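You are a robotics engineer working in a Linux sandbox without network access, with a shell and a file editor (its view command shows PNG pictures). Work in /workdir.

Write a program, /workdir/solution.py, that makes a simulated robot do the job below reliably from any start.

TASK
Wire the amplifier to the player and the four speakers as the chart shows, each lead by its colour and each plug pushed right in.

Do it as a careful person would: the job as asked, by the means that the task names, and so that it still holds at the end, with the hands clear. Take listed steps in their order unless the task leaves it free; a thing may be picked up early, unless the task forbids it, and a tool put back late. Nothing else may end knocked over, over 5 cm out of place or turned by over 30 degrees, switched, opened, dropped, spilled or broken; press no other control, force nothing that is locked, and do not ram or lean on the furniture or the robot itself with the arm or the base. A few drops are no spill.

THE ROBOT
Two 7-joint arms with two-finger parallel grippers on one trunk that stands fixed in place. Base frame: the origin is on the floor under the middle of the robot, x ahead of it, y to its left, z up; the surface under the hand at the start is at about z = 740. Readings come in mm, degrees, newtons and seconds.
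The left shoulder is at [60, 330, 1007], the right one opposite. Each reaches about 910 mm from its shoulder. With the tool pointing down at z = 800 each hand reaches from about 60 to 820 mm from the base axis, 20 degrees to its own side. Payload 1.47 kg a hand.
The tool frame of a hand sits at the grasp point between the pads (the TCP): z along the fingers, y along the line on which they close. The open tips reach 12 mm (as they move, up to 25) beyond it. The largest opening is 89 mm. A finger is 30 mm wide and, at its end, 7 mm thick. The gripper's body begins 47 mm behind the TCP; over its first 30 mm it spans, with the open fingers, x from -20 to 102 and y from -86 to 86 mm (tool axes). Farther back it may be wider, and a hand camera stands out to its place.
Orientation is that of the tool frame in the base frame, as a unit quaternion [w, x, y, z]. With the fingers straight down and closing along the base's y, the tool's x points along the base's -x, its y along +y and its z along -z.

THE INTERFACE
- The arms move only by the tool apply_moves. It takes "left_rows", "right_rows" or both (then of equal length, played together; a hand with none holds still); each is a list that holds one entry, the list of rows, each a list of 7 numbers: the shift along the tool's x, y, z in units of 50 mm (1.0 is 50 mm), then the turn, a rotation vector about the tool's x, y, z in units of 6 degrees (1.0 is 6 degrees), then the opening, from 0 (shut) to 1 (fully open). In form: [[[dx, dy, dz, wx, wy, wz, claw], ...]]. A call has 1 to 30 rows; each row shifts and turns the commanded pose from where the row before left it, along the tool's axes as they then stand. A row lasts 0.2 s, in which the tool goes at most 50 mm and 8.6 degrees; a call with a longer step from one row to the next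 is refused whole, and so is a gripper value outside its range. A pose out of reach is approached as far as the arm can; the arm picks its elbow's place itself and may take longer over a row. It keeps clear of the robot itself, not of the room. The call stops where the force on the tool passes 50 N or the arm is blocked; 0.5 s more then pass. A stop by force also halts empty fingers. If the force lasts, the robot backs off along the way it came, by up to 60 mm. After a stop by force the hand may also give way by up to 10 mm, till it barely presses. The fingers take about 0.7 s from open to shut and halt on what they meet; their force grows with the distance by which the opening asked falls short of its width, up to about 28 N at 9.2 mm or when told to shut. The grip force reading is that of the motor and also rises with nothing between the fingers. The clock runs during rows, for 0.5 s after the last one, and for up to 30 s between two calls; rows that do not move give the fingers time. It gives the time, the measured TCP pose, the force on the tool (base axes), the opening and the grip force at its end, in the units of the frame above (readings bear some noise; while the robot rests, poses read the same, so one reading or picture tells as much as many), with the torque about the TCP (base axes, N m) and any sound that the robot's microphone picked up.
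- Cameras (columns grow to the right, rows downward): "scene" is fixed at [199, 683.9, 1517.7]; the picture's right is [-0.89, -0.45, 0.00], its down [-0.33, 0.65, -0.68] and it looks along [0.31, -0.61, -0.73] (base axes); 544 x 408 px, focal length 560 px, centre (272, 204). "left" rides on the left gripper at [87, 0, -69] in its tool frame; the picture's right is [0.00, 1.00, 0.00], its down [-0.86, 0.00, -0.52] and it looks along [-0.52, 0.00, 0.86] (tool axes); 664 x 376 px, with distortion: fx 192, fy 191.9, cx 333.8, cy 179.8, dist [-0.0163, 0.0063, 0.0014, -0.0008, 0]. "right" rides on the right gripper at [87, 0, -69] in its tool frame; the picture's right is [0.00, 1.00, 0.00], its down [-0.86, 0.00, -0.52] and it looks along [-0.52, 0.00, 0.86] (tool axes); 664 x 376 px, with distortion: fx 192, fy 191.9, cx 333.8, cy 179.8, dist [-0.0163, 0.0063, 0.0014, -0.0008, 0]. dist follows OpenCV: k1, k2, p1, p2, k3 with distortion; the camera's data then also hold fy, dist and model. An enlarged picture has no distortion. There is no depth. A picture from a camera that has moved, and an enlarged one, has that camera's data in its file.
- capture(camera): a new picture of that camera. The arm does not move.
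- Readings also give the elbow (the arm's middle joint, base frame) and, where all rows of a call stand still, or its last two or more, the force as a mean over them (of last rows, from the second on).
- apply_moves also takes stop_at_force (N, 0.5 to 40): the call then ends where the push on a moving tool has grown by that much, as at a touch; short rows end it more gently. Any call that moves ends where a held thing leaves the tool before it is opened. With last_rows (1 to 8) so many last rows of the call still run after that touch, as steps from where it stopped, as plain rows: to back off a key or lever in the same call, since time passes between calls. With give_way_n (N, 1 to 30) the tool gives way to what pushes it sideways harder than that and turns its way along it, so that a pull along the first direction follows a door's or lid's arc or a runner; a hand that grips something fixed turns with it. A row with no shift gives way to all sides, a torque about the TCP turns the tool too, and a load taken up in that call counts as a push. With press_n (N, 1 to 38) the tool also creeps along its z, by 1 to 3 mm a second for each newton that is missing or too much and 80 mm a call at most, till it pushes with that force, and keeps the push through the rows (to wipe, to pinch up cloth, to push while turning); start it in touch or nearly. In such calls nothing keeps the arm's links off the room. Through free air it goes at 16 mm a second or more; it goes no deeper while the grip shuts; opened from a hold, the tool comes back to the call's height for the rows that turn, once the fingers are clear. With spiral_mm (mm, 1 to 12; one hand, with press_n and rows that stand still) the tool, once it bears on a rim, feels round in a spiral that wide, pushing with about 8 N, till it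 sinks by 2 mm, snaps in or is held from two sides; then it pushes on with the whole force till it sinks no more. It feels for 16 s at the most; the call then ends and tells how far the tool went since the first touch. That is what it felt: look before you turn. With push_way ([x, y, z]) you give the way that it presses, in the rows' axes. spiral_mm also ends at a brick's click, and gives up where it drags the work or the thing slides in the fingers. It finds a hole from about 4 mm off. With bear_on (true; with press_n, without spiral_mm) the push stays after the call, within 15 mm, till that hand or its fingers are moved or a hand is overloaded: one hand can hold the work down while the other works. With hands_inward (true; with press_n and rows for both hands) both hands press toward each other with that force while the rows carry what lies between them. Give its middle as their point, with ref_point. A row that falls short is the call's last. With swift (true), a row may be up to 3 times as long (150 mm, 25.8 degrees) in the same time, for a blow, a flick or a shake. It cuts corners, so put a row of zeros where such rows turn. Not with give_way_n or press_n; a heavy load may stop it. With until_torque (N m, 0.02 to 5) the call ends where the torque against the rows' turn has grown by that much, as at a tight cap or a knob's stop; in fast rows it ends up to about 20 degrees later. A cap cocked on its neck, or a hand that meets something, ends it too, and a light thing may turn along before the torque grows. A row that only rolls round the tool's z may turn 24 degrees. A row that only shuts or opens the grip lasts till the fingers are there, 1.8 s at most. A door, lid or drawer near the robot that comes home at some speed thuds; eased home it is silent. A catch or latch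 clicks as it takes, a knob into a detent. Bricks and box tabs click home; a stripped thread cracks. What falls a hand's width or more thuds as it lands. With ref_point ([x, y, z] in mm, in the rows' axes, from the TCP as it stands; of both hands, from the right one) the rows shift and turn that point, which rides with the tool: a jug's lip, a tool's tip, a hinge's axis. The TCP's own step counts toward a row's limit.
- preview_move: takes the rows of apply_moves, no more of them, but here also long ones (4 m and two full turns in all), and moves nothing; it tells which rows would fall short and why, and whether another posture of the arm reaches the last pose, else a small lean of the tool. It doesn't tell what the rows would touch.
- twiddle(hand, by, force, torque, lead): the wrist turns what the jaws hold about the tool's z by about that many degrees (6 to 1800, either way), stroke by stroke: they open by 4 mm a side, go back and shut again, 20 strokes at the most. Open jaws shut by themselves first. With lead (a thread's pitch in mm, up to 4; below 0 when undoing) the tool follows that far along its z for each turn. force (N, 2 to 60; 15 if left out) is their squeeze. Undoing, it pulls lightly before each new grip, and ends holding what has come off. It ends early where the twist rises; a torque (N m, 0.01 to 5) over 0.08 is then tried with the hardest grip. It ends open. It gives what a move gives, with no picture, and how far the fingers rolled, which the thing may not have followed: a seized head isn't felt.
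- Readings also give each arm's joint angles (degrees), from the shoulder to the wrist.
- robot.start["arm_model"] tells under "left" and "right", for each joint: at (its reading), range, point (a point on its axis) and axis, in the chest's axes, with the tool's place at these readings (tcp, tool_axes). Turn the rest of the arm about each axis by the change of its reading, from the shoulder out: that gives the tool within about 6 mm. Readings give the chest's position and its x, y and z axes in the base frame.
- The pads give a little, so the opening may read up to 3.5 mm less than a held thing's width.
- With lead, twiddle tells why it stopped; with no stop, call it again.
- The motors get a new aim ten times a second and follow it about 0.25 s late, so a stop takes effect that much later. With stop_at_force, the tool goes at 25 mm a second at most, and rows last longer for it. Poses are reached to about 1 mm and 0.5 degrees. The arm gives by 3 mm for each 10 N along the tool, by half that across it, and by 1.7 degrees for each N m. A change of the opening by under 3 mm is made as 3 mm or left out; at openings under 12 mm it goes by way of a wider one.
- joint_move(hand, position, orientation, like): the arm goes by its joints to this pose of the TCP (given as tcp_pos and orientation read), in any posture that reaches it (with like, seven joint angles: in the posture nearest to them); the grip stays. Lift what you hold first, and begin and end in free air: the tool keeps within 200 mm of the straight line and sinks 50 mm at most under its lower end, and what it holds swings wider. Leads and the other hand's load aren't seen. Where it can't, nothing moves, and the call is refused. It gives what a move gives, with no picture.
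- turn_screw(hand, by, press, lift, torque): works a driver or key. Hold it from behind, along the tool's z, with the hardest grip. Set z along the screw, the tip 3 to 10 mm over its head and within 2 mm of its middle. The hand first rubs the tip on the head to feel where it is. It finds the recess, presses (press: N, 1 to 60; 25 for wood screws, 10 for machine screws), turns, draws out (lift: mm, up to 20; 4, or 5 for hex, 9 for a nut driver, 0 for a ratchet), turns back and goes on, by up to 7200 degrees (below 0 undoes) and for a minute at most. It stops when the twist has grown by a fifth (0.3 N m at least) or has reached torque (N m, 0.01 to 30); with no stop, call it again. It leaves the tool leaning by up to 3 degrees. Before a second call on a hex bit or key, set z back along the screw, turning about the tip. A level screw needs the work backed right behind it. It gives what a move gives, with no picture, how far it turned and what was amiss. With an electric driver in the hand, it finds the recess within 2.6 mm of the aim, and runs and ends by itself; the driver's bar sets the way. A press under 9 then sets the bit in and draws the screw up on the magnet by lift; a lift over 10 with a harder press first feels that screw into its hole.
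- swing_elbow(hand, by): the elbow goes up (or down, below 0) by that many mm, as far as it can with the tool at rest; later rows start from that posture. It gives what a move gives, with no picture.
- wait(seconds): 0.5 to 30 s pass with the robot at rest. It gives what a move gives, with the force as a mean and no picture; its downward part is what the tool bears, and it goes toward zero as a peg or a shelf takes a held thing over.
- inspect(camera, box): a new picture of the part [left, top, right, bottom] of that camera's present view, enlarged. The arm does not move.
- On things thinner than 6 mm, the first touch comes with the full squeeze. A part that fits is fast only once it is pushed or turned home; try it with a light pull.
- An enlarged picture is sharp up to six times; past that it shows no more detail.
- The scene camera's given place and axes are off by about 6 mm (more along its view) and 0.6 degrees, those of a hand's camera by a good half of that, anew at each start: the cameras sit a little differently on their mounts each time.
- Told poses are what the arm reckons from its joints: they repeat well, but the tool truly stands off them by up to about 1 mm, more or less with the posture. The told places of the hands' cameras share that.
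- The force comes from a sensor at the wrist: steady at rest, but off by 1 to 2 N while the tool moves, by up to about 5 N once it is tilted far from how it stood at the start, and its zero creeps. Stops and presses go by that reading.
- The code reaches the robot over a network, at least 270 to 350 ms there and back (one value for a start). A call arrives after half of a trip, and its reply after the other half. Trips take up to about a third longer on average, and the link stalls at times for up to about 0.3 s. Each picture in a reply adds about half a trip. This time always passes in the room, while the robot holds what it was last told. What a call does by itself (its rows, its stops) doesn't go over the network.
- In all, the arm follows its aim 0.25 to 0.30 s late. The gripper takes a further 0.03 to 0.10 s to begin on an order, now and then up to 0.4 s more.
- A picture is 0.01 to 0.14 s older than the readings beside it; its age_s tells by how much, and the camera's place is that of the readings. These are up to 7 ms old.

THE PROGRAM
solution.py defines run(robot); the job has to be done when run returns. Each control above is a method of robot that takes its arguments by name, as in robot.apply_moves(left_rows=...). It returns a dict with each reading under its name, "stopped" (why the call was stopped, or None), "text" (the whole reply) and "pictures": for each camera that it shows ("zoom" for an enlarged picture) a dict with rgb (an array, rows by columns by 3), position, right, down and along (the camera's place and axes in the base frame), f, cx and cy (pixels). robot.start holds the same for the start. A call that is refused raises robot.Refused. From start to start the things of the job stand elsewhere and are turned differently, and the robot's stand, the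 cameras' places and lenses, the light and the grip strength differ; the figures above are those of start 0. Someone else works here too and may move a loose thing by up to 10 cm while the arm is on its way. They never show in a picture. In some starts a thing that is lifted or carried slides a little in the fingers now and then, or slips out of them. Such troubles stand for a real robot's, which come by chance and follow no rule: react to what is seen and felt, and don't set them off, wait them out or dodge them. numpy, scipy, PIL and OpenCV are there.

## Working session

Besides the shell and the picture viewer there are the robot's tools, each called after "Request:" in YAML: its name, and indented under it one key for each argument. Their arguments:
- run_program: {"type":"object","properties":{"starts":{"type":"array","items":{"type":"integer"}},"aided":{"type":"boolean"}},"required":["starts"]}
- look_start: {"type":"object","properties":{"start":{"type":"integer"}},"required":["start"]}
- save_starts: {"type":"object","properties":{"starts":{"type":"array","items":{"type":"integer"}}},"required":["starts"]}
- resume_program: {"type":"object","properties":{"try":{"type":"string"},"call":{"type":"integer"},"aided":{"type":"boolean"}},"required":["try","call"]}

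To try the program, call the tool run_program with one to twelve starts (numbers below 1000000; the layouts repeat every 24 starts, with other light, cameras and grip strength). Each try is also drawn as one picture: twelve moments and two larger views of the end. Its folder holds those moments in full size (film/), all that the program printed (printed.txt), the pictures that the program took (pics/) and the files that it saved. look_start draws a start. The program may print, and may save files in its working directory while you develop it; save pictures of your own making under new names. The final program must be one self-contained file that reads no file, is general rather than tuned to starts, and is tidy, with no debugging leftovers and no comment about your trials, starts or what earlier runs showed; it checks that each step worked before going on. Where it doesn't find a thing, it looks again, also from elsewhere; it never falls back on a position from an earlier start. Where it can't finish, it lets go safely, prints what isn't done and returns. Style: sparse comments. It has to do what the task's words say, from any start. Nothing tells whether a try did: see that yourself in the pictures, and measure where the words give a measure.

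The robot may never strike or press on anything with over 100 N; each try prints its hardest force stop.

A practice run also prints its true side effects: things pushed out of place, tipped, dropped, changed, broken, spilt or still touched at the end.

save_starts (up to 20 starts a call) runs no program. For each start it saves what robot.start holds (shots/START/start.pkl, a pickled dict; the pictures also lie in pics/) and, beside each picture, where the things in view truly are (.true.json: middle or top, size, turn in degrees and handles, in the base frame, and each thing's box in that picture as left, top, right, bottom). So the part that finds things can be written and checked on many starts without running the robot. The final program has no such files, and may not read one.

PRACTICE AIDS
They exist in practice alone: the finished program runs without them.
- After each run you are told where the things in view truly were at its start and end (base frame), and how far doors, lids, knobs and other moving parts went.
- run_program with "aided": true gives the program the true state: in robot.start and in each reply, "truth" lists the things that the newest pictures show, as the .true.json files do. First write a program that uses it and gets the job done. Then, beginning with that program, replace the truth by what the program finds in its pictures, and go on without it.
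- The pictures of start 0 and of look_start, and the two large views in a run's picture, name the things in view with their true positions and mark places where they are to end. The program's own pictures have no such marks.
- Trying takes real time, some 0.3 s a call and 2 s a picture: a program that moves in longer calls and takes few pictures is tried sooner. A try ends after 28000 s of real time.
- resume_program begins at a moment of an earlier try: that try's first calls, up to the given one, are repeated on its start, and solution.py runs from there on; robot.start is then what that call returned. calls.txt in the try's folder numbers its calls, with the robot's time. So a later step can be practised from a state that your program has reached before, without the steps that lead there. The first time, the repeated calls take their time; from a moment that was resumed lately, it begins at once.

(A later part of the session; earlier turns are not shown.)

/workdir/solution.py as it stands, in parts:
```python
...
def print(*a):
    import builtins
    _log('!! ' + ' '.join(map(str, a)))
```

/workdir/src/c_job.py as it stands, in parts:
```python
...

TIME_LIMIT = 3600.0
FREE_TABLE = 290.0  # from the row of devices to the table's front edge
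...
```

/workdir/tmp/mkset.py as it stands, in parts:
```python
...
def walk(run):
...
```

```bash
cd /workdir && cat src/c_job.py | sed -n 420,860p
```

```text
        hand = self.use(grip.hand)
        frame = tool_frame(grip.yaw, grip.pitch, grip.roll)
        down = frame[:, 2]
        depth = 5.0 if abs(grip.back) >= 30 else 2.4 if grip.crowded else 4.2
        tips = plug.point(-grip.back, grip.left) + depth * down
        lowest = tips[2] - np.abs(frame[2, :2]) @ (15, grip.opening / 2 + 7)
        pos = tips - (finger_reach(grip.opening) + max(TABLE + 0.5 - lowest, 0)) * down
        hand.travel([*(pos - 22 * down)[:2], HOVER_Z], grip.yaw, 0, grip.opening)
        hand.feel(pos - 22 * down, grip.yaw, grip.pitch, grip.roll, force=5)
        if not hand.move(pos, step=3, stop_at_force=4):
            hand.move(hand.pos - 0.3 * down)
        if hand.pos[2] > pos[2] + 3.5:
            raise Setback("a finger landed on something")
        hand.stay(opening=0)
        if hand.width > 13:
            hand.stay(opening=grip.opening)
            hand.move(hand.aim - max(pos[2] + 2.0 - hand.pos[2], 0.5) * down)
            hand.stay(opening=0)
        if not (10.5 if -10 < grip.back < 20 else 1.5) < hand.width < 13:
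            raise Setback(f"the fingers closed to {hand.width:.1f} mm")
        return (plug.pos - hand.pos) @ hand.frame * (1, 0, 1)

    def rolling_pose(self, plug):
        """Where two fingertips can bear on a plug that lies along a panel, and their clash there."""
        frame = tool_frame(0, ROLL_LEAN)
        tips = np.array([plug.pos[0] + min(self.room(plug.pos) - 18.5, 10), plug.pos[1], TABLE + 3])
        poses = [(tips - finger_reach(opening) * frame[:, 2] + (0, side, 0), opening)
                 for opening, side in ((36, 0), (36, 4), (36, -4), (20, 0), (2, 0), (2, 8), (2, -8), (2, 16), (2, -16))]
        clashes = [round(self.clash(pos, frame, opening)) for pos, opening in poses]
        return *poses[np.argmin(clashes)], min(clashes)

    def roll_out(self, plug):
        """Roll a plug that lies too close to a panel to be gripped away from it, under the fingertips."""
        self.effort.rolls += 1
        pos, opening, _ = self.rolling_pose(plug)
        _, hand, yaw = self.easiest([(pos, 0), (pos - (60, 0, 0), 0)])
        self.use(hand).travel([pos[0] - 8, pos[1], HOVER_Z], yaw, ROLL_LEAN, opening)
        hand.feel(pos + (-8, 0, 24))
        hand.move(pos + 18 * UP, step=2, stop_at_force=3)
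        hand.move(hand.aim - 18 * UP, step=2, stop_at_force=2.5)
        hand.stay(4, press_n=4)
        hand.move(hand.aim - (55, 0, 0), step=3, press_n=4, stop_at_force=7)
        hand.move(hand.aim + (4, 0, 4))
        hand.leave()

    def lay_down(self, colour, plug, held, grip, views, socket):
        """Put the held plug on a clear piece of table near where it lay, turned toward the devices.
        One that lies under another lead is first drawn along the table."""
        hand, low = grip.hand, grip.covered and self.effort.moves % 2 == 0
        ahead = hand.yaw - 180 * grip.flipped
        clutter = [view.clutter() for view in views]
        foreign = [view.inks(set(CHART) - {colour}) for view in views]
        fingers = box(range(-16, 17, 4), range(-18, 19, 4), [21]) @ hand.frame.T

        spots = []
        for dx, dy, part in product(range(-90, 91, 15), range(-90, 91, 15), (0,) if low else (1, 0.5, 0)):
            turn = -part * np.clip(wrap(ahead), -110, 110)
            spot, frame = np.array([*plug.pos[:2] + (dx, dy), TABLE + RADIUS]), tool_frame(hand.yaw + turn)
            pos = spot - frame @ held
            zone = spot + box(range(-36, 33, 4), range(-24, 25, 4), [-4]) @ tool_frame(ahead + turn + 180).T
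            cost = 12 * share_of(views, clutter, zone) + np.hypot(dx, dy) / 200 + 0.3 * (1 - part)
            cost += np.linalg.norm(spot - socket + (150, 0, 0)) / 300 + max(0, 72 - self.room(spot)) / 8
            cost += 1.5 * self.overhang(spot) + max(0, self.edge + 85 - spot[0]) / 70
            cost += 6 * max(0, hand.strain(pos, hand.yaw + turn) - 0.7) + self.clash(pos, frame, 23)
            cost += 0.6 * min(self.easiest([(spot, wrap(ahead + turn)), (socket - (PIN_TIP, 0, 0), 0)])[0], 2)
            cost += 9 * (grip.covered and np.hypot(dx, dy) < 28)
            if low:
                cost += np.hypot(dx, dy) * share_of(views, foreign, np.linspace(hand.pos, pos, 8)[:, None] + fingers)
            spots.append((cost, pos, hand.yaw + turn))
        cost, pos, yaw = min(spots, key=lambda spot: spot[0])
        note("lay down", cost, pos, yaw)  # DBG
        self.effort.moves += 1
        height = max(hand.aim[2], pos[2]) + 1.5 if low else max(hand.aim[2], TABLE + 90)
        self.shift_to(hand, pos, height, yaw, hand.roll * low)
        hand.leave()

    def shift_to(self, hand, pos, height, yaw, roll):
        """Take what the hand holds toward pos, as far as its cable allows, and set it down."""
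        hand.feel([*hand.aim[:2], height], force=self.effort.pull)
        if not hand.move([*pos[:2], height], yaw, 0, roll, step=5, stop_at_force=self.effort.pull):
            hand.give_slack()
        hand.move([*hand.aim[:2], pos[2] + 0.3], step=4, stop_at_force=3)
        hand.stay(opening=max(hand.width + 10, 20))

    def free_stretch(self, colour, path, snare, view):
        """The first stretch along a cable that the fingers can get at, and how far along it lies."""
        own, any_lead = view.ink(colour), view.inks(CHART)
        along, flanks = np.arange(-16, 17, 2), np.r_[-24:-5, 6:25]
        stretches = []
        for i in range(4 + snare // 5, min(len(path) - 3, 46)):
            stretch = Plug(path[i], yaw_of(path[i + 3] - path[i - 3]))
            cost = 12 * view.sample(any_lead, stretch.strip(along, flanks)).mean() + i / 25
            cost += 4 * (1 - view.sample(own, stretch.strip(along, np.arange(-3, 4))).max(1).mean())
            cost += self.overhang(stretch.pos) + max(0, 75 - self.room(stretch.pos)) / 30
            cost += min(self.clash(stretch.pos + 22 * UP, tool_frame(stretch.yaw + turn), 20) for turn in (0, 180))
            cost += 0.8 * sum(np.linalg.norm(stretch.pos - p) < 30 for p in self.effort.tugged_at)
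            stretches.append((cost, stretch, 5.0 * i))
        cost, stretch, length = min(stretches, key=lambda found: found[0], default=(np.inf, None, None))
        note("stretch", cost, stretch, length)  # DBG
        if cost > 4 + 0.5 * self.effort.tugs:
            raise Setback(f"no free stretch of the {colour} cable shows")
        return stretch, length

    def pull_target(self, colour, origin, stretch, length, snare, view):
        """Where to take a stretch of cable, length mm from its end at origin, to draw that end onto clear table."""
        clutter, patch = [view.clutter()], box(range(-28, 29, 4), range(-28, 29, 4), [0])
        home = np.mean([self.socket(end)[1] for end in CHART[colour]])
        yaws, gains = np.arange(60, 301, 10), (-40, 0, 30, 60, 90)
        if snare:
            yaws, gains = yaw_of(stretch.pos - origin) + np.arange(-40, 41, 10), snare + np.array([35, 55, 75])
        elif origin[0] < self.edge + 30:
            yaws = np.arange(-50, 51, 10)
        spots = []
        for way, gain in product(heading(yaws), gains):
            end, spot = origin + max(gain, 0) * way, origin + (gain + length) * way
            cost = 4 * share_of([view], clutter, end + patch) + 3 * share_of([view], clutter, spot + patch)
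            cost += self.overhang(end) + max(0, 90 - self.room(end)) / 25 + max(0, 75 - self.room(spot)) / 8
            cost += 6 * max(0, self.easiest([(spot, 90)])[0] - 0.7) + max(0, self.edge + 15 - spot[0]) / 5
            cost += np.linalg.norm(spot - stretch.pos) / 250 + max(0, abs(spot[1] - home) - 120) / 150 - gain / 70
            cost += sum(max(0, np.linalg.norm(spot - socket) + length + 25 - CABLE_LENGTH) / 10
                        for socket in self.taken_sockets(colour))
            spots.append((cost, spot))
        cost, spot = min(spots, key=lambda found: found[0])
        note("pull", (cost, spot))  # DBG
        if cost > 6 + self.effort.tugs:
            raise Setback(f"there is no room to draw the {colour} cable")
        return spot

    def tug(self, colour, plug):
        """Draw a plug that cannot be taken where it lies, or cannot be seen, out by its cable."""
        self.effort = replace(self.effort, phantoms=[], misses=0, tugs=self.effort.tugs + 1)
        if not plug and not self.taken_sockets(colour):
            raise Setback(f"no {colour} plug in sight")
        start = plug or Plug(self.taken_sockets(colour)[0] - (BARREL - 2, 0, 0), 0)
        view = self.view_table(max(self.line - 150, 270), start.pos[1])
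        path = follow_cable(view, colour, start)[::1 if plug else -1]
        snare = snare_depth(view, colour, plug, self.wired()) if plug else 0
        off_table = np.argmax(path[:, 0] > self.edge + 8)
        path = path[off_table:]
        stretch, length = self.free_stretch(colour, path, snare, view)
        if off_table:
            length += 5 * off_table if plug else max(CABLE_LENGTH - 5 * len(path), 0)
        self.effort.tugged_at.append(stretch.pos)
        spot = self.pull_target(colour, path[0], stretch, length, snare, view)
        plans = []
        for yaw in (stretch.yaw, wrap(stretch.yaw + 180)):
            strain, hand, turn = self.easiest([(p, yaw) for p in (stretch.pos + 60 * heading(yaw), stretch.pos, spot)])
            plans.append((strain + self.clash(stretch.pos + 22 * UP, tool_frame(yaw), 20), hand, yaw + turn))
        _, hand, yaw = min(plans, key=lambda plan: plan[0])
        self.use(hand).travel([*(stretch.pos + 60 * heading(yaw))[:2], HOVER_Z], yaw, 0, 30)
        close = hand.look(stretch.pos + box((-50, 50), (-50, 50), [0]))
        fits = [fit_cable(close, colour, Plug(view.along_ray(stretch.pos, TABLE + z), yaw)) for z in range(2, 50, 9)]
        stretch = max(fits, key=lambda fit: fit.score - (fit.pos[2] - TABLE) / 200)
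        note("cable", stretch)  # DBG
        if stretch.score < 0.5:
            raise Setback(f"the {colour} cable is not where it was")
        stretch.pos[2] = max(stretch.pos[2] - 15, TABLE + 2)
        self.take(Plug(stretch.point(ON_CABLE), stretch.yaw), Grip(hand, stretch.yaw))
        self.shift_to(hand, [*spot[:2], TABLE + 27], hand.aim[2] + (65 if off_table else 25), hand.yaw, 0)
        # The pull has bent the cable round a finger: back out of that bight.
        hand.move(hand.aim + 16 * unit((stretch.pos - spot) * (1, 1, 0)), step=4, stop_at_force=3)
        hand.leave()

    def carry(self, hand, held, socket, yaw):
        """Bring the pin to just before its socket."""
        tip = held - (PIN_TIP, 0, 0)
        pos = socket - STAND_OFF * heading(yaw) - tool_frame(yaw) @ tip
        z, feel = pos[2] + 30, partial(hand.feel, force=self.effort.pull)
        feel([*hand.aim[:2], z])
        if hand.aim[0] > pos[0] - 10:
            feel([pos[0] - 10, hand.aim[1], z])
        feel([pos[0] - 8, pos[1], z], yaw, 0, 0)
        if abs(hand.reading("joint angles")[6]) > 170:
            # Turning a little too far swings the elbow and leaves the wrist some play.
            hand.move(yaw=yaw + 6 * np.sign(hand.sign * hand.wrist(pos, yaw)))
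        feel(pos, yaw)
        if not 10.5 < hand.width < 13:
            raise Setback("the plug slipped out")

    def sight(self, hand, colour, held, socket):
        """Seen between the fingers: the socket's place, the pin's tip in the tool frame and the plug's droop."""
        front, way = hand.pos + hand.frame @ (held - (BARREL, 0, 0)), heading(hand.yaw)
        view = hand.look([front - RADIUS * UP, socket + (0, 14, 16), socket + (0, -14, 16)])
        ring, quality = fit_socket(view, socket, hand.yaw, hand.between_fingers(view))
        slip, clear = barrel_end(view, colour, front + RADIUS * UP, way, np.arange(-10, 12, 0.2))
        note("sight", ring - socket, quality, "slip", slip, clear)  # DBG
        if quality <= 0.15:
            raise Setback("the socket does not show")
        if clear <= 0.25 or abs(slip + 1) > 3.5 + 0.5 * self.effort.fumbles:
            raise Setback("the plug has shifted in the fingers")
        droop = min(pin_droop(view, front + slip * way, hand.yaw), 12)
        note("droop", droop)  # DBG
        return ring, held + (-PIN_TIP - slip, 0, 0.5 + 17 * np.sin(np.radians(droop))), droop

    def press(self, hand, force, rows, **options):
        """Push the plug on with that force. True if it was heard to snap in."""
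        hand.stay(rows, press_n=force, push_way=(heading(hand.yaw) @ hand.aim_frame).tolist(), **options)
        return "snap" in hand.reply["text"]

    def release(self, hand):
        self.press(hand, 1, 6, give_way_n=1)
        hand.stay(opening=24)
        hand.leave()

    def insert(self, hand, colour, held, socket):
        """Line the pin up by sight and push it in. Gives the socket's place and whether it snapped."""
        ring, tip, droop = self.sight(hand, colour, held, socket)
        way = heading(hand.yaw)
        hand.go(hand.aim + ring - 4 * way - (hand.pos + tool_frame(hand.yaw, droop) @ tip), pitch=droop, step=5)

        def offset():
            return hand.pos + hand.frame @ tip - ring

        def depth():
            return offset() @ way

        snapped = self.press(hand, 10, 10)
        note("depth", depth())  # DBG
        least = -np.inf
        if not snapped and depth() < 4.5:
            least = min(depth() + 2, 3)
            hand.move(hand.aim - 8 * way)
            snapped = self.press(hand, 12, 5, spiral_mm=5 + min(self.effort.fumbles, 2))
            note("spiral", depth(), offset()[2])  # DBG
            if not snapped and least < depth() < 18 and abs(offset()[2]) > 2:
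                # A hole found that much higher or lower means a tilted plug, which would jam.
                pitch = hand.pitch + np.clip(2.2 * offset()[2], -10, 10)
                lever = (hand.pos - ring) @ hand.frame
                hand.move(ring + tool_frame(hand.yaw, pitch) @ lever, pitch=pitch, step=1, stop_at_force=8)
        # Past the pin's length, the plug has tipped over in the fingers.
        for force in (20, 26):
            if not snapped and least < depth() < 18:
                snapped = self.press(hand, force, 9, give_way_n=1.5, ref_point=held.tolist())
                note("depth", depth(), hand.pitch)  # DBG
        if not snapped and not max(9 - 2 * self.effort.fumbles, 5.5) < depth() < 18:
            hand.feel(hand.aim - (depth() + 20) * way, force=14)
            raise Setback("the pin did not find its socket")
        self.release(hand)
        return ring, snapped

    def push_home(self, hand, ring, gap):
        """Push a plug that is part way in by its shoulder, where the fingers cannot slide.
        One that is barely in hangs low: it is lifted first, and drawn out again if it jams."""
        way, hangs = heading(hand.yaw), gap > 5
        height = 10 if hangs else 21
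        pos = ring - (gap + 2 * BARREL + 18) * way + height * UP
        hand.go([*pos[:2], hand.aim[2]], pitch=0, roll=0, opening=22)
        hand.feel(pos, force=6)
        hand.stay(opening=0)
        snapped, gripped = False, 2 < hand.width < 13
        if hangs and gripped:
            hand.move(hand.aim + 0.7 * gap * UP, step=2, stop_at_force=3)
        for force in (18, 28, 37):
            if gripped and not snapped:
                snapped = self.press(hand, force, 9, give_way_n=1.5, ref_point=[0, 0, height])
        if hangs and gripped and not snapped:
            hand.feel(hand.aim - 25 * way, force=14)
            raise Setback("the plug jams in its socket")
        self.release(hand)
        return snapped

    def wipe(self, hand, ring):
        """Stroke down the panel on both sides of a plug, to free a cable that is pinched under it."""
        way, lean, opening = heading(hand.yaw), 10, 17
        pos = ring + 12 * UP - 6 * way - tool_frame(hand.yaw, lean) @ (-15, 0, finger_reach(opening))
        hand.go([*pos[:2], hand.aim[2]], pitch=lean, roll=0, opening=opening)
        hand.feel(pos)
        hand.move(pos + 10 * way, step=1, stop_at_force=2.5)
        hand.move(hand.aim - 34 * UP, step=3, stop_at_force=8)
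        hand.move(hand.aim - 5 * way)
        hand.leave()
        hand.go(hand.aim - 8 * way, pitch=0)

    def plug_gap(self, view, colour, socket, yaw):
        """The socket's place and how far a plug of that colour stands out of it; None if there is none."""
        ring, quality = fit_socket(view, socket, yaw)
        ring = ring if quality > 0.25 else socket
        end, clear = barrel_end(view, colour, ring + RADIUS * UP, heading(yaw), np.arange(-16, 3, 0.2))
        barrel = Plug(ring + 3 * UP, yaw).strip(np.arange(end - 20, end - 3), (-3, 3))
        body = view.sample(view.ink(colour), barrel).mean(0).min()
        note("gap", colour, -end, clear, body, "ring", ring - socket, quality)  # DBG
        return ring, (-end if clear > 0.2 and body > 0.4 else None)

    def secure(self, hand, colour, end, ring, snapped):
        """Look at a socket from above, push its plug home if it stands out, and record whether it is in."""
        self.seated.discard((colour, end))
        for pushes in range(4):
            view = hand.look(ring + box((-45, 10), (-25, 25), [0]))
            ring, gap = self.plug_gap(view, colour, ring, hand.yaw)
            note("RESULT", colour, end, snapped, gap)  # DBG
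            if gap is None:
                return
            pinched = pushes < 2 and cable_under(view, colour, ring)
            if gap < (0.7 if pinched else 2.2 if snapped else 1.5):
                self.seated.add((colour, end))
                return
            if pinched:
                self.wipe(hand, ring)
            snapped = self.push_home(hand, ring, gap) or snapped
        raise Setback(f"the {colour} plug will not go right in")

    def review(self, colour, end):
        was_in = (colour, end) in self.seated
        for again in (False, True)[:1 + was_in]:
            device = self.locate(end[0]) if again else self.devices[end[0]]
            socket = self.socket(end)
            _, hand, turn = self.easiest([(socket - (45, 0, 0), 0), (socket - (20, 0, 0), 0)])
            self.use(hand).travel([socket[0] - 28, socket[1], HOVER_Z], turn + device.yaw, 0, 24)
            self.secure(hand, colour, end, socket, was_in)
            if (colour, end) in self.seated:
                return

    def deliver(self, colour, end, plug, held, grip, views):
        """Plug in what the hand holds, or lay it down for a better hold."""
        hand, socket = grip.hand, self.socket(end)
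        shallow = finger_reach(hand.width) - held[2] < 3
        if not grip.direct or shallow and self.effort.moves < 3:
            self.lay_down(colour, plug, held, grip, views, socket)
            return
        try:
            self.carry(hand, held, socket, 360 * round((grip.yaw - plug.yaw) / 360) + self.devices[end[0]].yaw)
            ring, snapped = self.insert(hand, colour, held, socket)
        except Setback:
            if hand.width > 3:
                self.lay_down(colour, plug, held, grip, views, socket)
            raise
        self.secure(hand, colour, end, ring, snapped)
        if (colour, end) not in self.seated:
            raise Setback(f"the {colour} plug did not stay in")
        self.effort = Effort()

    def connect(self, colour):
        """One try at getting one more plug of this lead in, or to a better place."""
        effort = self.effort
        effort.misses += 1
        plugs, table = self.search(colour, len(self.open_ends(colour)))
        plug, end = self.pair_up(colour, plugs, table) if plugs else (None, None)
        # Lifted from within another lead's loop, a plug would wind its cable round that lead.
        snared = plug and effort.tugs < 2 and snare_depth(table, colour, plug, self.wired())
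        note("snared", snared) if snared else None  # DBG
        if snared or effort.misses > 2:
            self.tug(colour, plug)
            return
        if not plug:
            raise Setback(f"no loose {colour} plug in sight")
        device = self.locate(end[0])
        if not self.is_backed(device):
            self.line_up()
            return
        socket = self.socket(end)
        grip = self.choose_grip(colour, plug, socket)
        plug, close = self.measure(colour, plug, grip.hand, grip.yaw)
        grip = self.choose_grip(colour, plug, socket, close)
        cramped = self.room(plug.pos) < 55 and (grip.hazard > 2 or len(effort.failed_grips) > 1)
        rolls = abs(plug.pitch) < 13 and abs(abs(plug.yaw) - 90) < 55 and effort.rolls < 3 + effort.tugs
        if cramped and rolls and self.rolling_pose(plug)[2] < 2:
            self.roll_out(plug)
            effort.misses = 0
            return
        if grip.hazard > 2.5 + 0.7 * effort.tugs:
            self.tug(colour, plug)
            return
        try:
            held = self.take(plug, grip)
        except Setback:
            effort.failed_grips.append(grip)
            raise
        note("held", held, grip.hand.width)  # DBG
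        effort.misses = 0
        try:
            self.deliver(colour, end, plug, held, grip, (table, close))
        except Setback as setback:
            effort.fumbles += 1
            effort.misses = 2 * isinstance(setback, Snag)
            raise

    # ---- the whole job

    def let_go(self):
        """Put down what the hand holds and take it clear."""
        hand = self.hand
        if hand.opening < hand.width - 1 or hand.opening == 0:
            if 2 < hand.width < 14 and hand.aim[2] > TABLE + 35:
                if hand.aim[0] > self.line - 70:
                    hand.move(hand.aim - (45, 0, 0), step=5, stop_at_force=5)
                hand.move([*hand.aim[:2], TABLE + 28], step=5, stop_at_force=3)
            hand.stay(opening=min(hand.width + 11, FULL_OPENING))
        if hand.aim[2] < HOVER_Z - 4:
            hand.leave()

    def attempt(self, step, *args):
        if self.hand.reply["time_s"] > TIME_LIMIT:
            return False
        try:
            step(*args)
            return True
        except (Setback, self.robot.Refused, ValueError) as setback:
            print("Setback:", setback)
            self.let_go()
            return False

    def tidy_row(self):
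        return any(self.attempt(self.check_row) for _ in range(4))

    def wire(self, colour):
        self.effort = Effort()
        for _ in range(14):
            if not self.open_ends(colour):
                return
            self.tidy_row()
            if not self.attempt(self.connect, colour):
                self.tidy_row()
                for end in self.open_ends(colour):
                    self.attempt(self.review, colour, end)

    def run(self):
        ready = all(any(self.attempt(self.use(hand).calibrate) for _ in range(2)) for hand in self.hands[::-1])
        ready = ready and any(self.attempt(self.survey) for _ in range(2))
        ready = ready and (self.attempt(self.line_up) or self.tidy_row() or self.line is not None)
        for _ in range(3 * ready):
            for colour in CHART:
                self.wire(colour)
            self.tidy_row()
            for colour, end in sorted(self.seated, key=lambda plug: self.socket(plug[1])[1]):
                self.attempt(self.review, colour, end)
            if len(self.seated) == 2 * len(CHART):
                break
        for hand in self.hands:
            hand.park()
        for colour in CHART:
            for name, _ in self.open_ends(colour):
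                print(f"Not done: the {colour} lead is not plugged into {name}.")
        note("END", len(self.seated), _time.time() - _T0)  # DBG


def run(robot):
    Job(robot).run()
```

```bash
cd /workdir && cat src/b_hand.py && cat src/z_dbg.py
```

```text
# ------------------------------------------------------------------- hands

FULL_OPENING = 88.9
HOVER_Z = TABLE + 138


class Setback(Exception):
    """A step did not work; the caller lets go, looks again and tries anew."""


class Snag(Setback):
    """A move was cut short."""


def tool_frame(yaw, pitch=0.0, roll=0.0):
    """Fingers down, the camera behind; a held plug points along yaw and pitch."""
    return Rotation.from_euler("ZYX", [yaw, -pitch, roll], degrees=True).as_matrix() * [-1, 1, -1]


def finger_reach(opening):
    """How far the fingertips stand beyond the TCP."""
    return np.sqrt(55 ** 2 - (opening / 2 - 9) ** 2) - 30


@lru_cache(None)
def hand_outline(opening):
    """Points on the outside of the fingers, their links, the body and the camera, in the tool frame."""
    finger, link = opening / 2 + 13, 52.5 + 0.41 * opening
    parts = [box((-16, 0, 16), (-finger, finger), (20, -15)), box((-25, 0, 25), (-50, 0, 50), [-45]),
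             box([-57], (-18, 18), [-80]), box((80, 112), (-22, 22), [-58])]
    parts += [box((-10, 10), (-y, y), [z]) for y, z in np.linspace((finger, -18), (link, -37), 7)]
    return np.vstack(parts)


class Hand:
    """One arm. Its yaw is not wrapped, as the wrist has a little under one turn of travel."""

    def __init__(self, robot, side):
        self.robot, self.side, self.sign = robot, side, 1 if side == "left" else -1
        self.reply = robot.start
        self.shoulder = np.add(robot.start["chest position"], robot.start["arm_model"][side]["point"][0])
        self.lens = robot.start["pictures"][side]
        self.mount = (self.frame.T @ (self.lens["position"] - self.pos),
                      self.frame.T @ np.array([self.lens[k] for k in ("right", "down", "along")]).T)
        self.shift, self.skew, self.cast = np.zeros(3), (0, 0, 0), (1, 1, 1)
        self.opening, self.idle_force = FULL_OPENING, self.reading("ft_force")
        self.unreached = []
        self.resume()

    def reading(self, name):
        return np.array(self.reply[f"{self.side}_{name}"])

    @property
    def pos(self):
        return self.reading("tcp_pos")

    @property
    def frame(self):
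        return Rotation.from_quat(np.roll(self.reading("orientation"), -1)).as_matrix()

    @property
    def width(self):
        return float(self.reading("grip_width"))

    def resume(self):
        """Go on from where the tool really is."""
        self.aim, self.aim_frame = self.pos, self.frame
        rough = self.bearing(self.pos) + self.sign * (self.reading("joint angles")[6] + 180)
        yaw, dip, self.roll = Rotation.from_matrix(self.frame * [-1, 1, -1]).as_euler("ZYX", degrees=True)
        self.yaw, self.pitch = rough + wrap(yaw - rough), -dip

    def bearing(self, pos):
        return yaw_of(pos - self.shoulder)

    def wrist(self, pos, yaw):
        """The last joint's angle at this pose, were the elbow straight up."""
        return self.sign * (yaw - self.bearing(pos)) - 180

    def strain(self, pos, yaw):
        """0 for an easy pose, 1 at the limit of the arm's stretch or of its wrist."""
        reach = np.linalg.norm((pos - self.shoulder)[:2])
        stretch = max((reach - 560) / 130, min((265 - reach) / 100, 0.6), 0)
        refusals = sum(np.linalg.norm((pos - p)[:2]) < 60 and abs(yaw - a) < 90 for p, a in self.unreached)
        return stretch + max(abs(self.wrist(pos, yaw)) - 180, 0) / 33 + 0.6 * refusals

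    def settle(self):
        """Rows are steps from the last aim, which is not told: keep its estimate near the readings."""
        miss = self.pos - self.aim
        turn = Rotation.from_matrix(self.aim_frame.T @ self.frame).as_rotvec()
        self.aim = self.aim + miss * (1.0 if np.linalg.norm(miss) > 2 else 0.4)
        share = 1.0 if np.degrees(np.linalg.norm(turn)) > 1 else 0.3
        self.aim_frame = self.aim_frame @ Rotation.from_rotvec(share * turn).as_matrix()

    def play(self, rows, **options):
        """Run rows; False if they were cut short."""
        for first in range(0, len(rows), 30):
            self.reply = self.robot.apply_moves(**{f"{self.side}_rows": [rows[first:first + 30]]}, **options)
            trace(self, rows, options)  # DBG
            if "out of reach" in self.reply["text"]:
                self.unreached.append((self.aim, self.yaw))
            cut_short = bool(self.reply["stopped"]) or "out of reach" in self.reply["text"]
            if cut_short or "press_n" in options:
                self.resume()
                return not cut_short
        if np.any(np.array(rows)[:, :6]) and np.linalg.norm(self.reading("ft_force")) < 3:
            self.settle()
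        return True

    def move(self, pos=None, yaw=None, pitch=None, roll=None, opening=None, step=45.0, **options):
        """Go in a straight line, step mm a row. False if the move was cut short."""
        pos = self.aim if pos is None else np.array(pos, float)
        present = self.yaw, self.pitch, self.roll
        angles = np.array([old if new is None else new for old, new in zip(present, (yaw, pitch, roll))])
        self.opening = self.opening if opening is None else opening
        turn = angles - present
        count = int(max(1, np.ceil(np.linalg.norm(pos - self.aim) / step), np.ceil(np.linalg.norm(turn) / 7)))
        rows, shift, frame = [], (pos - self.aim) / count, self.aim_frame
        for i in range(count - 1, -1, -1):
            ahead = tool_frame(*(angles - turn * i / count))
            spin = Rotation.from_matrix(frame.T @ ahead).as_rotvec(degrees=True)
            rows.append(np.r_[frame.T @ shift / 50, spin / 6, self.opening / FULL_OPENING].tolist())
            frame = ahead
        self.aim, self.aim_frame, (self.yaw, self.pitch, self.roll) = pos, frame, angles
        return self.play(rows, **options)

    def go(self, *target, **options):
        if not self.move(*target, **options):
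            raise Snag(f"the {self.side} hand was held up")

    def feel(self, *target, force=3.5, **options):
        """A slow move that ends at a touch: for all moves among the things."""
        self.go(*target, step=5, stop_at_force=force, **options)

    def stay(self, rows=1, opening=None, **options):
        self.opening = self.opening if opening is None else opening
        return self.play([[0.0] * 6 + [self.opening / FULL_OPENING]] * rows, **options)

    def give_slack(self):
        """Go a little way with whatever pulls on the hand."""
        pull = (self.reading("ft_force") - self.idle_force) * (1, 1, 0)
        self.move(self.aim + 18 * pull / max(np.linalg.norm(pull), 0.8), step=5, stop_at_force=4)

    def withdraw(self):
        """Rise from among the things. A cable caught on a finger drops off when slack, or as the fingers spread."""
        if self.aim[2] > HOVER_Z - 4:
            return
        for opening in (35, 50, 70, FULL_OPENING, FULL_OPENING):
            if self.move([*self.aim[:2], HOVER_Z], step=5, stop_at_force=2.5):
                break
            note("CAUGHT", self.pos, self.reading("ft_force") - self.idle_force)  # DBG
            self.give_slack()
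            self.stay(opening=max(opening, self.opening))

    def trails_lead(self):
        """Whether a lead hangs on a finger: it then moves as the fingers spread."""
        views = []
        for opening in (24, FULL_OPENING):
            if abs(self.width - opening) > 14:
                self.stay(opening=opening)
            views.append(self.look(self.pos + box((-50, 40), (-75, 75), [45]) @ self.frame.T))
            for side in (1, -1):
                finger = box((-18, 18), (self.width / 2 - 2, self.width / 2 + 14), (28, -30))
                link = box((-18, 18), (self.width / 2 + 42,), (-20, -50))
                views[-1].hide(self.pos + np.vstack([finger, link]) * (1, side, 1) @ self.frame.T)
        note("stirred", 1000 * stirred(*views))  # DBG
        return stirred(*views) > 0.008

    def leave(self):
        """Withdraw after letting go, and put back down a lead that comes along."""
        low = self.aim[2]
        self.withdraw()
        for tries in range(5):
            if not self.trails_lead():
                return
            if tries:
                self.give_slack()
                self.stay(opening=36)
                self.move([*self.aim[:2], low + 3], step=5, stop_at_force=2.5)
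                self.withdraw()

    def set_posture(self, pos, yaw):
        """Well back from the things, lean the elbow the way that gives the wrist more travel.
        This also keeps the shoulder's first and third joints out of line."""
        lean = 1 if self.sign * yaw > 180 else -1
        joints = self.reading("joint angles")
        if abs(yaw - self.yaw) < 140 and lean * joints[1] < -20 and 25 < joints[2] < 140 and joints[0] > -160:
            return
        station = np.array([360, np.clip(pos[1], *(self.shoulder[1] + (-300, 300))), TABLE + 230])
        yaw = self.easy_yaw(station, yaw)
        self.move([min(self.aim[0], 420), self.aim[1], max(self.aim[2], TABLE + 210)], pitch=0, roll=0)
        like = [-self.sign * self.bearing(station) - 80, -40 * lean, 80, 135, 40 * lean, 65,
                self.wrist(station, yaw) - 28 * lean]
        try:
            self.reply = self.robot.joint_move(
                hand=self.side, position=station.tolist(), like=[float(v) for v in like],
                orientation=np.roll(Rotation.from_matrix(tool_frame(yaw)).as_quat(), 1).tolist())
        except self.robot.Refused:
            note("REFUSED")  # DBG
            self.go(station, yaw, 0, 0)
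        self.resume()
        trace(self, [], "JM")  # DBG

    def travel(self, pos, yaw, pitch=0.0, opening=None):
        """Take the empty hand over the tops of the things to a pose."""
        self.withdraw()
        self.set_posture(pos, yaw)
        self.go(pos, yaw, pitch, 0, opening)
        self.idle_force = self.reading("ft_force")

    def easy_yaw(self, pos, yaw):
        """The nearest yaw that leaves the wrist off its stops."""
        middle = self.bearing(pos) + 180 * self.sign
        return float(np.clip(yaw, middle - 188, middle + 188))

    def forward_yaw(self, pos):
        """An easy yaw that faces the devices."""
        options = [self.easy_yaw(pos, turn) for turn in (0, 360 * self.sign)]
        return min(options, key=lambda yaw: max(abs(wrap(yaw)), 22) + abs(yaw - self.yaw) / 100)

    def park(self):
        pos = self.shoulder + [310, 150 * self.sign, 30]
        if np.linalg.norm(self.aim - pos) > 40:
            self.withdraw()
            self.move(pos, self.easy_yaw(pos, self.yaw), 0, 0)

    def picture(self, points):
        """An enlarged picture that takes in these points."""
        seen = ((np.array(points) - self.pos) @ self.frame - self.mount[0] - self.shift) @ self.mount[1]
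        uv = self.lens["f"] * seen[:, :2] / np.maximum(seen[:, 2:], 20) + (self.lens["cx"], self.lens["cy"])
        whole = np.array(self.lens["rgb"].shape[1::-1])
        uv = np.clip(uv, 0, whole)
        size = whole * np.clip((np.ptp(uv, axis=0) / whole).max(), 1 / 6, 1)
        corner = np.clip((uv.min(0) + uv.max(0) - size) / 2, 0, whole - size)
        return self.robot.inspect(camera=self.side, box=[int(v) for v in (*corner, *(corner + size))])["pictures"]["zoom"]

    def look(self, points):
        picture = self.picture(points)
        keep(self, picture)  # DBG
        return View(picture, self.frame @ self.shift, self.skew, self.cast)

    def calibrate(self):
        """Find the camera's true place from the open fingers, seen against the table."""
        fits = []
        for x, y in ((335, 130), (310, 220), (350, 40), (290, 100), (370, 180)):
            pos = np.array([x, y * self.sign + 60, TABLE + 165])
            self.travel(pos, self.forward_yaw(pos), -26, FULL_OPENING)
            around = self.pos + box((-28, 28), (-62, 62), (0, 18)) @ self.frame.T
            fits.append(fit_camera(self.picture(around), self.pos, self.frame, self.width))
            note("calibrated", self.side, fits[-1])  # DBG
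            if fits[-1][3] > 0.25:
                break
        self.shift, self.skew, self.cast, _ = max(fits, key=lambda fit: fit[3])

    def between_fingers(self, view):
        """A test of whether points show through the gap between the fingers."""
        eye, frame, pos, half = (view.origin - self.pos) @ self.frame, self.frame, self.pos, self.width / 2

        def visible(points):
            sight = (points - pos) @ frame - eye
            return np.abs(eye[1] + sight[..., 1] * (-15 - eye[0]) / sight[..., 0]) < half - 0.8
        return visible


import time as _time, pickle as _pickle
_T0 = _time.time()
_N = [0, 0.0]
def _f(v):
    if isinstance(v, (float, np.floating)): return '%.2f' % v if abs(v) < 3 else '%.1f' % v
    if isinstance(v, dict): return ' '.join('%s%s' % (k, _f(x)) for k, x in v.items())
    if isinstance(v, Plug): return _f([v.pos, v.yaw, v.pitch, v.score])
    if isinstance(v, (list, tuple, np.ndarray)): return '(' + ','.join(_f(x) for x in v) + ')'
    return str(v)
def _log(s):
    with open('log.txt', 'a') as f: f.write(s + '\n')
def note(*a):
    _log('[%d] ' % _N[1] + ' '.join(_f(v) for v in a))
def trace(h, rows, options):
    r = h.reply; _N[1] = r['time_s']
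    odd = [l[:150] for l in r['text'].split('\n') if not l.startswith(('left_', 'right_', 'chest', 'time_s')) and 'allow a turn' not in l and 'stops so far' not in l]
    _log('    %s t%.0f n%d aim%s yaw%.0f/%.0f/%.0f at%s F%s T%s w%.1f j%s %s %s' % (h.side[0], r['time_s'], len(rows), _f(h.aim), h.yaw, h.pitch, h.roll, _f(h.pos), _f(h.reading('ft_force')), _f(h.reading('ft_torque')), h.width,
         ','.join('%.0f' % v for v in h.reading('joint angles')), options or '', odd or ''))
def keep(h, picture):
    _N[0] += 1
    p = dict(picture); p['rgb'] = cv2.imencode('.png', picture['rgb'])[1]
    with open('views.pkl', 'ab') as f: _pickle.dump((_N[0], p, h.frame @ h.shift, h.skew, h.cast, h.pos, h.frame, h.width, h.side), f)
    _log('    view %d' % _N[0])
def print(*a):
    import builtins
    _log('!! ' + ' '.join(map(str, a)))
```

```bash
cd /workdir && cp -r src src_v10 && sed -i 's/^TIME_LIMIT = 3600.0/TIME_LIMIT = 5400.0/' src/c_job.py && ./build.sh final && awk 'length>120{print FILENAME": "FNR": "length}' solution.py; grep -n "note(\|trace(\|keep(\|_log\|DBG\|open(\|pickle\|truth" solution.py; python - <<'E'
import ast,re,builtins
src=open('/workdir/solution.py').read()
t=ast.parse(src)
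defs=set()
for n in ast.walk(t):
    if isinstance(n,(ast.FunctionDef,ast.ClassDef)): defs.add(n.name)
    if isinstance(n,ast.Name) and isinstance(n.ctx,ast.Store): defs.add(n.id)
    if isinstance(n,(ast.Import,ast.ImportFrom)):
        for a in n.names: defs.add((a.asname or a.name).split('.')[0])
    if isinstance(n,ast.arg): defs.add(n.arg)
    if isinstance(n,ast.ExceptHandler) and n.name: defs.add(n.name)
for d in sorted(defs):
    if len(re.findall(r'\b'+re.escape(d)+r'\b',src))<2: print('once:',d)
for n in ast.walk(t):
    if isinstance(n,ast.Name) and isinstance(n.ctx,ast.Load) and n.id not in defs and not hasattr(builtins,n.id): print('undefined',n.id,n.lineno)
# locals stored but never loaded
for f in ast.walk(t):
    if isinstance(f,ast.FunctionDef):
        st={n.id for n in ast.walk(f) if isinstance(n,ast.Name) and isinstance(n.ctx,ast.Store)}
        ld={n.id for n in ast.walk(f) if isinstance(n,ast.Name) and isinstance(n.ctx,ast.Load)}
        ar={a.arg for a in f.args.args}-{'self'}
        u=(st|ar)-ld-{'_'}
        if u: print('unused in',f.name,u)
E
```

```text
1626 solution.py
solution.py: 768: 122
```

```bash
cd /workdir && sed -n 1,280p solution.py
```

```text
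"""Wire the amplifier to the player and the four speakers. Units: mm, degrees, newtons."""
from collections import Counter
from dataclasses import dataclass, field, replace
from functools import cached_property, lru_cache, partial
from itertools import product

import cv2
import numpy as np
from PIL import Image, ImageDraw, ImageFont
from scipy.ndimage import map_coordinates, maximum_filter, maximum_filter1d
from scipy.spatial.transform import Rotation

TABLE = 740.0
SOCKET_Z = TABLE + 45
DEPTH = 80.0
UP = np.array([0.0, 0.0, 1.0])

# A plug, measured from the middle of its barrel.
RADIUS, BARREL, PIN_TIP, BOOT = 6.0, 13.0, 27.0, 24.0
CABLE_LENGTH = 400.0

SPEAKERS = ("FL", "RL", "FR", "RR")
WIDTH = {"AMPLIFIER": 260.0, "PLAYER": 100.0, **dict.fromkeys(SPEAKERS, 70.0)}
HEIGHT = {"AMPLIFIER": 72.0, "PLAYER": 72.0, **dict.fromkeys(SPEAKERS, 100.0)}

# The chart: each lead's two sockets, as (device, offset to the left of its middle).
CHART = {
    "blue": (("AMPLIFIER", 63.0), ("RL", 0.0)),
    "red": (("AMPLIFIER", -21.0), ("PLAYER", -22.0)),
    "yellow": (("AMPLIFIER", -63.0), ("FR", 0.0)),
    "white": (("AMPLIFIER", 21.0), ("PLAYER", 22.0)),
    "green": (("AMPLIFIER", 105.0), ("FL", 0.0)),
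    "purple": (("AMPLIFIER", -105.0), ("RR", 0.0)),
}
HUES = {"red": 30, "yellow": 80, "green": 166, "blue": -107, "purple": -57}


# ---------------------------------------------------------------- geometry

def wrap(angle):
    return (angle + 180) % 360 - 180


def unit(v):
    return v / np.linalg.norm(v, axis=-1, keepdims=True)


def heading(yaw, pitch=0.0):
    yaw, pitch = np.broadcast_arrays(np.radians(yaw), np.radians(pitch))
    return np.stack([np.cos(yaw) * np.cos(pitch), np.sin(yaw) * np.cos(pitch), np.sin(pitch)], -1)


def yaw_of(v):
    return np.degrees(np.arctan2(v[1], v[0]))


def left_of(yaw):
    return heading(np.add(yaw, 90))


def box(xs, ys, zs):
    return np.array([(x, y, z) for x in xs for y in ys for z in zs], float)


def climb(score, start, spread, rounds=8, count=160):
    """Maximise a vectorised score near start (cross-entropy method)."""
    rng = np.random.default_rng(0)
    best, mean, spread = np.array(start, float), np.array(start, float), np.array(spread, float)
    for _ in range(rounds):
        trials = np.vstack([best, mean, mean + spread * rng.standard_normal((count, len(mean)))])
        values = score(trials)
        elite = trials[np.argsort(-values)[:count // 10]]
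        best, mean, spread = elite[0], elite.mean(0), 0.7 * elite.std(0) + 0.3 * spread
    return best, values.max()


@dataclass
class Device:
    name: str
    x: float  # x, y: the middle of the face that bears the sockets
    y: float
    yaw: float

    def point(self, back=0.0, left=0.0, z=TABLE):
        back, left, z = (np.asarray(v, float)[..., None] for v in (back, left, z))
        return np.array([self.x, self.y, 0]) + back * heading(self.yaw) + left * left_of(self.yaw) + z * UP

    def corners(self, z=TABLE):
        half = WIDTH[self.name] / 2
        return self.point([0, 0, DEPTH, DEPTH], [-half, half, half, -half], z)

    def distance(self, points):
        """Level distance from the footprint, negative inside it."""
        d = points - self.point(DEPTH / 2)
        out = np.abs(np.stack([d @ heading(self.yaw), d @ left_of(self.yaw)], -1))
        out -= [DEPTH / 2, WIDTH[self.name] / 2]
        return np.linalg.norm(np.maximum(out, 0), axis=-1) + np.minimum(out.max(-1), 0)


@dataclass
class Plug:
    pos: np.ndarray
    yaw: float
    pitch: float = 0.0
    score: float = 0.0

    def point(self, ahead, left=0.0):
        ahead, left = (np.asarray(v, float)[..., None] for v in (ahead, left))
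        return self.pos + ahead * heading(self.yaw, self.pitch) + left * left_of(self.yaw)

    def strip(self, aheads, lefts):
        return self.point(aheads[:, None], lefts)

    def distance(self, points):
        """Level distance from the barrel, the pin or the boot, negative inside them."""
        ahead, side = (points - self.pos) @ heading(self.yaw), np.abs((points - self.pos) @ left_of(self.yaw))
        parts = ((-BARREL - 2, BARREL, RADIUS), (BARREL, PIN_TIP, 1.8), (-BOOT, -BARREL, 3.0))
        return np.min([np.max([rear - ahead, ahead - front, side - radius], 0) for rear, front, radius in parts], 0)


# ------------------------------------------------------------------ vision

class View:
    """An undistorted picture with its camera's pose."""

    def __init__(self, picture, shift=(0, 0, 0), turn=(0, 0, 0), cast=(1, 1, 1)):
        self.rgb = cv2.GaussianBlur(np.float32(picture["rgb"]) / np.float32(cast), (0, 0), 0.7)
        self.grey = self.rgb.mean(2)
        self.origin = np.array(picture["position"]) + shift
        axes = np.array([picture[k] for k in ("right", "down", "along")]).T
        self.axes = axes @ Rotation.from_rotvec(turn, degrees=True).as_matrix()
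        self.f = picture["f"]
        self.centre = np.array([picture["cx"], picture["cy"]]) - 0.5
        self.open = np.ones(self.grey.shape, "f4")

    def hide(self, points):
        """Leave what the hull of these points covers out of the search for leads."""
        uv = np.clip(self.project(points), -3000, 3000)
        cv2.fillConvexPoly(self.open, cv2.convexHull(np.int32(uv)), 0)

    def project(self, points):
        d = (points - self.origin) @ self.axes
        return self.f * d[..., :2] / np.maximum(d[..., 2:], 1) + self.centre

    def sees(self, points):
        uv = self.project(points)
        return ((uv > 1) & (uv < np.array(self.grey.shape[::-1]) - 2)).all(-1)

    def sample(self, image, points):
        uv = self.project(points)
        return map_coordinates(image, [uv[..., 1], uv[..., 0]], order=1, mode="nearest")

    def plan(self, image, xs, ys, z):
        """The image as it would lie on a level plane: rows along x, columns along y."""
        grid = np.stack(np.broadcast_arrays(xs[:, None], ys[None], z), -1)
        uv = np.float32(self.project(grid))
        return cv2.remap(image, uv[..., 0], uv[..., 1], cv2.INTER_LINEAR)

    def along_ray(self, point, z):
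        d = point - self.origin
        return self.origin + d * (z - self.origin[2]) / d[2]

    def chroma(self):
        r, g, b = np.moveaxis(self.rgb, 2, 0)
        return (r - g) / 2 ** 0.5, (r + g - 2 * b) / 6 ** 0.5

    @cached_property
    def background(self):
        """Brightness of the table round each pixel."""
        usual = np.percentile(self.grey, 75)
        bare = np.where((self.grey < 0.45 * usual) | (np.hypot(*self.chroma()) > 0.2 * usual), usual, self.grey)
        small = np.uint8(np.clip(cv2.resize(bare, None, fx=0.2, fy=0.2, interpolation=cv2.INTER_AREA), 0, 255))
        smooth = cv2.GaussianBlur(np.float32(cv2.medianBlur(small, max(int(self.f / 14) | 1, 25))), (0, 0), 2)
        return np.maximum(cv2.resize(smooth, self.grey.shape[::-1]), 0.6 * usual)

    def clutter(self):
        """1 where something other than bare table shows."""
        level = self.background
        odd = (np.hypot(*self.chroma()) > 0.15 * level) | (np.abs(self.grey / level - 1) > 0.28)
        return np.float32(odd | (self.open < 1))

    def ink(self, colour):
        """How much each pixel looks like that lead, from about 0 to 1."""
        a, b = self.chroma()
        size, level = np.hypot(a, b), self.background
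        if colour == "white":
            plain = np.clip(2 - size / level / 0.1, 0, 1)
            return np.clip((self.grey / level - 1) / 0.3, -0.3, 1) * plain * self.open
        off = np.abs(wrap(np.degrees(np.arctan2(b, a)) - HUES[colour]))
        return np.clip(size / level / 0.35, 0, 1) * np.clip((24 - off) / 10, 0, 1) * self.open

    def silhouette(self, colour):
        """A lead at its true width: blur fattens a coloured cable, and shade thins a white barrel."""
        ink, scale = self.ink(colour), self.f / (self.origin[2] - TABLE)
        if colour == "white":
            return maximum_filter(np.clip(2 * ink - 0.4, 0, 1), round(1.8 * scale))
        size = np.hypot(*self.chroma()) / self.background * np.minimum(3 * ink, 1)
        peak = maximum_filter(size, round(9 * scale))
        return np.clip(2.5 * size / (peak + 0.001) - 0.75, 0, 1) * np.clip((peak - 0.18) / 0.1, 0, 1)

    def inks(self, colours):
        """1 where any of these leads shows."""
        return np.float32(np.max([0 * self.open] + [self.ink(colour) for colour in colours], 0) > 0.6)


def share_of(views, images, points):
    """The mean of the images at the points; the later view counts, and 1 where none sees a point."""
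    values = 1.0
    for view, image in zip(views, images):
        values = np.where(view.sees(points), view.sample(image, points), values)
    return values.mean()


def stirred(before, after):
    """The share of a picture in which a lead has come or gone, the camera being at rest."""
    changed = np.zeros(before.grey.shape, bool)
    for colour in CHART:
        a, b = before.ink(colour), after.ink(colour)
        changed |= (a > 0.75) & (maximum_filter(b, 5) < 0.25) | (b > 0.75) & (maximum_filter(a, 5) < 0.25)
    return (changed * before.open * after.open).mean()


def finger_outline(width):
    """Points just inside and just outside the open fingers' outline, in the tool frame."""
    h = width / 2
    edges = (((15, h + 3, 11), (15, h + 6, 11), (0.6, 0, 0.7)),
             ((-9, h, 11), (10, h, 11), (0, -0.8, 0.3)),
             ((-14.8, h, 1), (-14.8, h, 8), (0, -0.9, 0)),
             ((15.6, h + 7, -3), (15.6, h + 7, 9), (0, 0.9, 0)))
    points = np.vstack([np.linspace(a, b, 10) for a, b, _ in edges])
    normals = np.repeat([n for _, _, n in edges], 10, 0)
    points, normals = (np.vstack([v, v * [1, -1, 1]]) for v in (points, normals))
    return points, normals


def fit_camera(picture, tcp, frame, width):
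    """From where a camera's own fingers show: its true offset (tool frame), its roll, its colour cast,
    and the contrast of the faintest edge."""
    view = View(picture)
    points, normals = (v @ frame.T for v in finger_outline(width))
    level = np.percentile(view.grey, 75)

    def contrast(trials, reach):
        seen = tcp + points - (trials[:, :3] @ frame.T)[:, None] - view.origin
        seen -= np.radians(trials[:, 3, None, None]) * np.cross(view.axes[:, 2], seen)
        step = [view.sample(view.grey, view.origin + seen + k * reach * normals) for k in (1, -1)]
        return np.clip((step[0] - step[1]) / level, -0.2, 0.8)

    grid = np.mgrid[-12:13:1.5, -12:13:1.5, -14:15:1.5, 0:1].reshape(4, -1).T
    best = grid[contrast(grid, 1.5).mean(1).argmax()]
    best, _ = climb(lambda t: contrast(t, 0.8).mean(1), best, (1, 1, 1, 0.3))
    best, _ = climb(lambda t: contrast(t, 0.35).mean(1), best, (0.4, 0.4, 0.4, 0.2))
    table = view.rgb[(view.grey > 0.8 * level) & (view.grey < 1.1 * level)]
    cast = np.median(table / table.mean(1, keepdims=True), 0)
    return best[:3], (0, 0, best[3]), cast, contrast(best[None], 0.6).reshape(8, -1).mean(1).min()


def lettering(text, width, height):
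    canvas = Image.new("L", (800, 160))
    ImageDraw.Draw(canvas).text((20, 20), text, 255, ImageFont.load_default(100), stroke_width=3)
    return np.float32(canvas.crop(canvas.getbbox()).resize((width, height), Image.LANCZOS)) / 255


@lru_cache(None)
def top_pattern(name):
    """A device's top, at 1 pixel a mm: rows run back from the face, columns to the left."""
    speaker = name in SPEAKERS
    top = np.zeros((4 * 76, 4 * 64) if speaker else (4 * 28, 4 * 88), "f4")
    top[4 * 56:] = 0.7
    text = lettering(name, *{"AMPLIFIER": (276, 38), "PLAYER": (198, 38)}.get(name, (112, 64)))
    row, col = (105 if speaker else 58) - text.shape[0] // 2, (top.shape[1] - text.shape[1]) // 2 - 3 * speaker
    top[row:row + text.shape[0], col:col + text.shape[1]] = text[::-1, ::-1]
    return cv2.resize(cv2.GaussianBlur(top, (0, 0), 2.5), None, fx=0.25, fy=0.25, interpolation=cv2.INTER_AREA)


def fit_device(view, guess, label_only=False):
    """Refine a device's place by its top. Also gives the match, 1 at best."""
    top = top_pattern(guess.name)
    back, left = np.indices(top.shape) + np.array([0.5, 0.5 - top.shape[1] / 2])[:, None, None]
    busy = np.abs(cv2.Laplacian(cv2.blur(top, (3, 3)), -1)) > 0.005
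```

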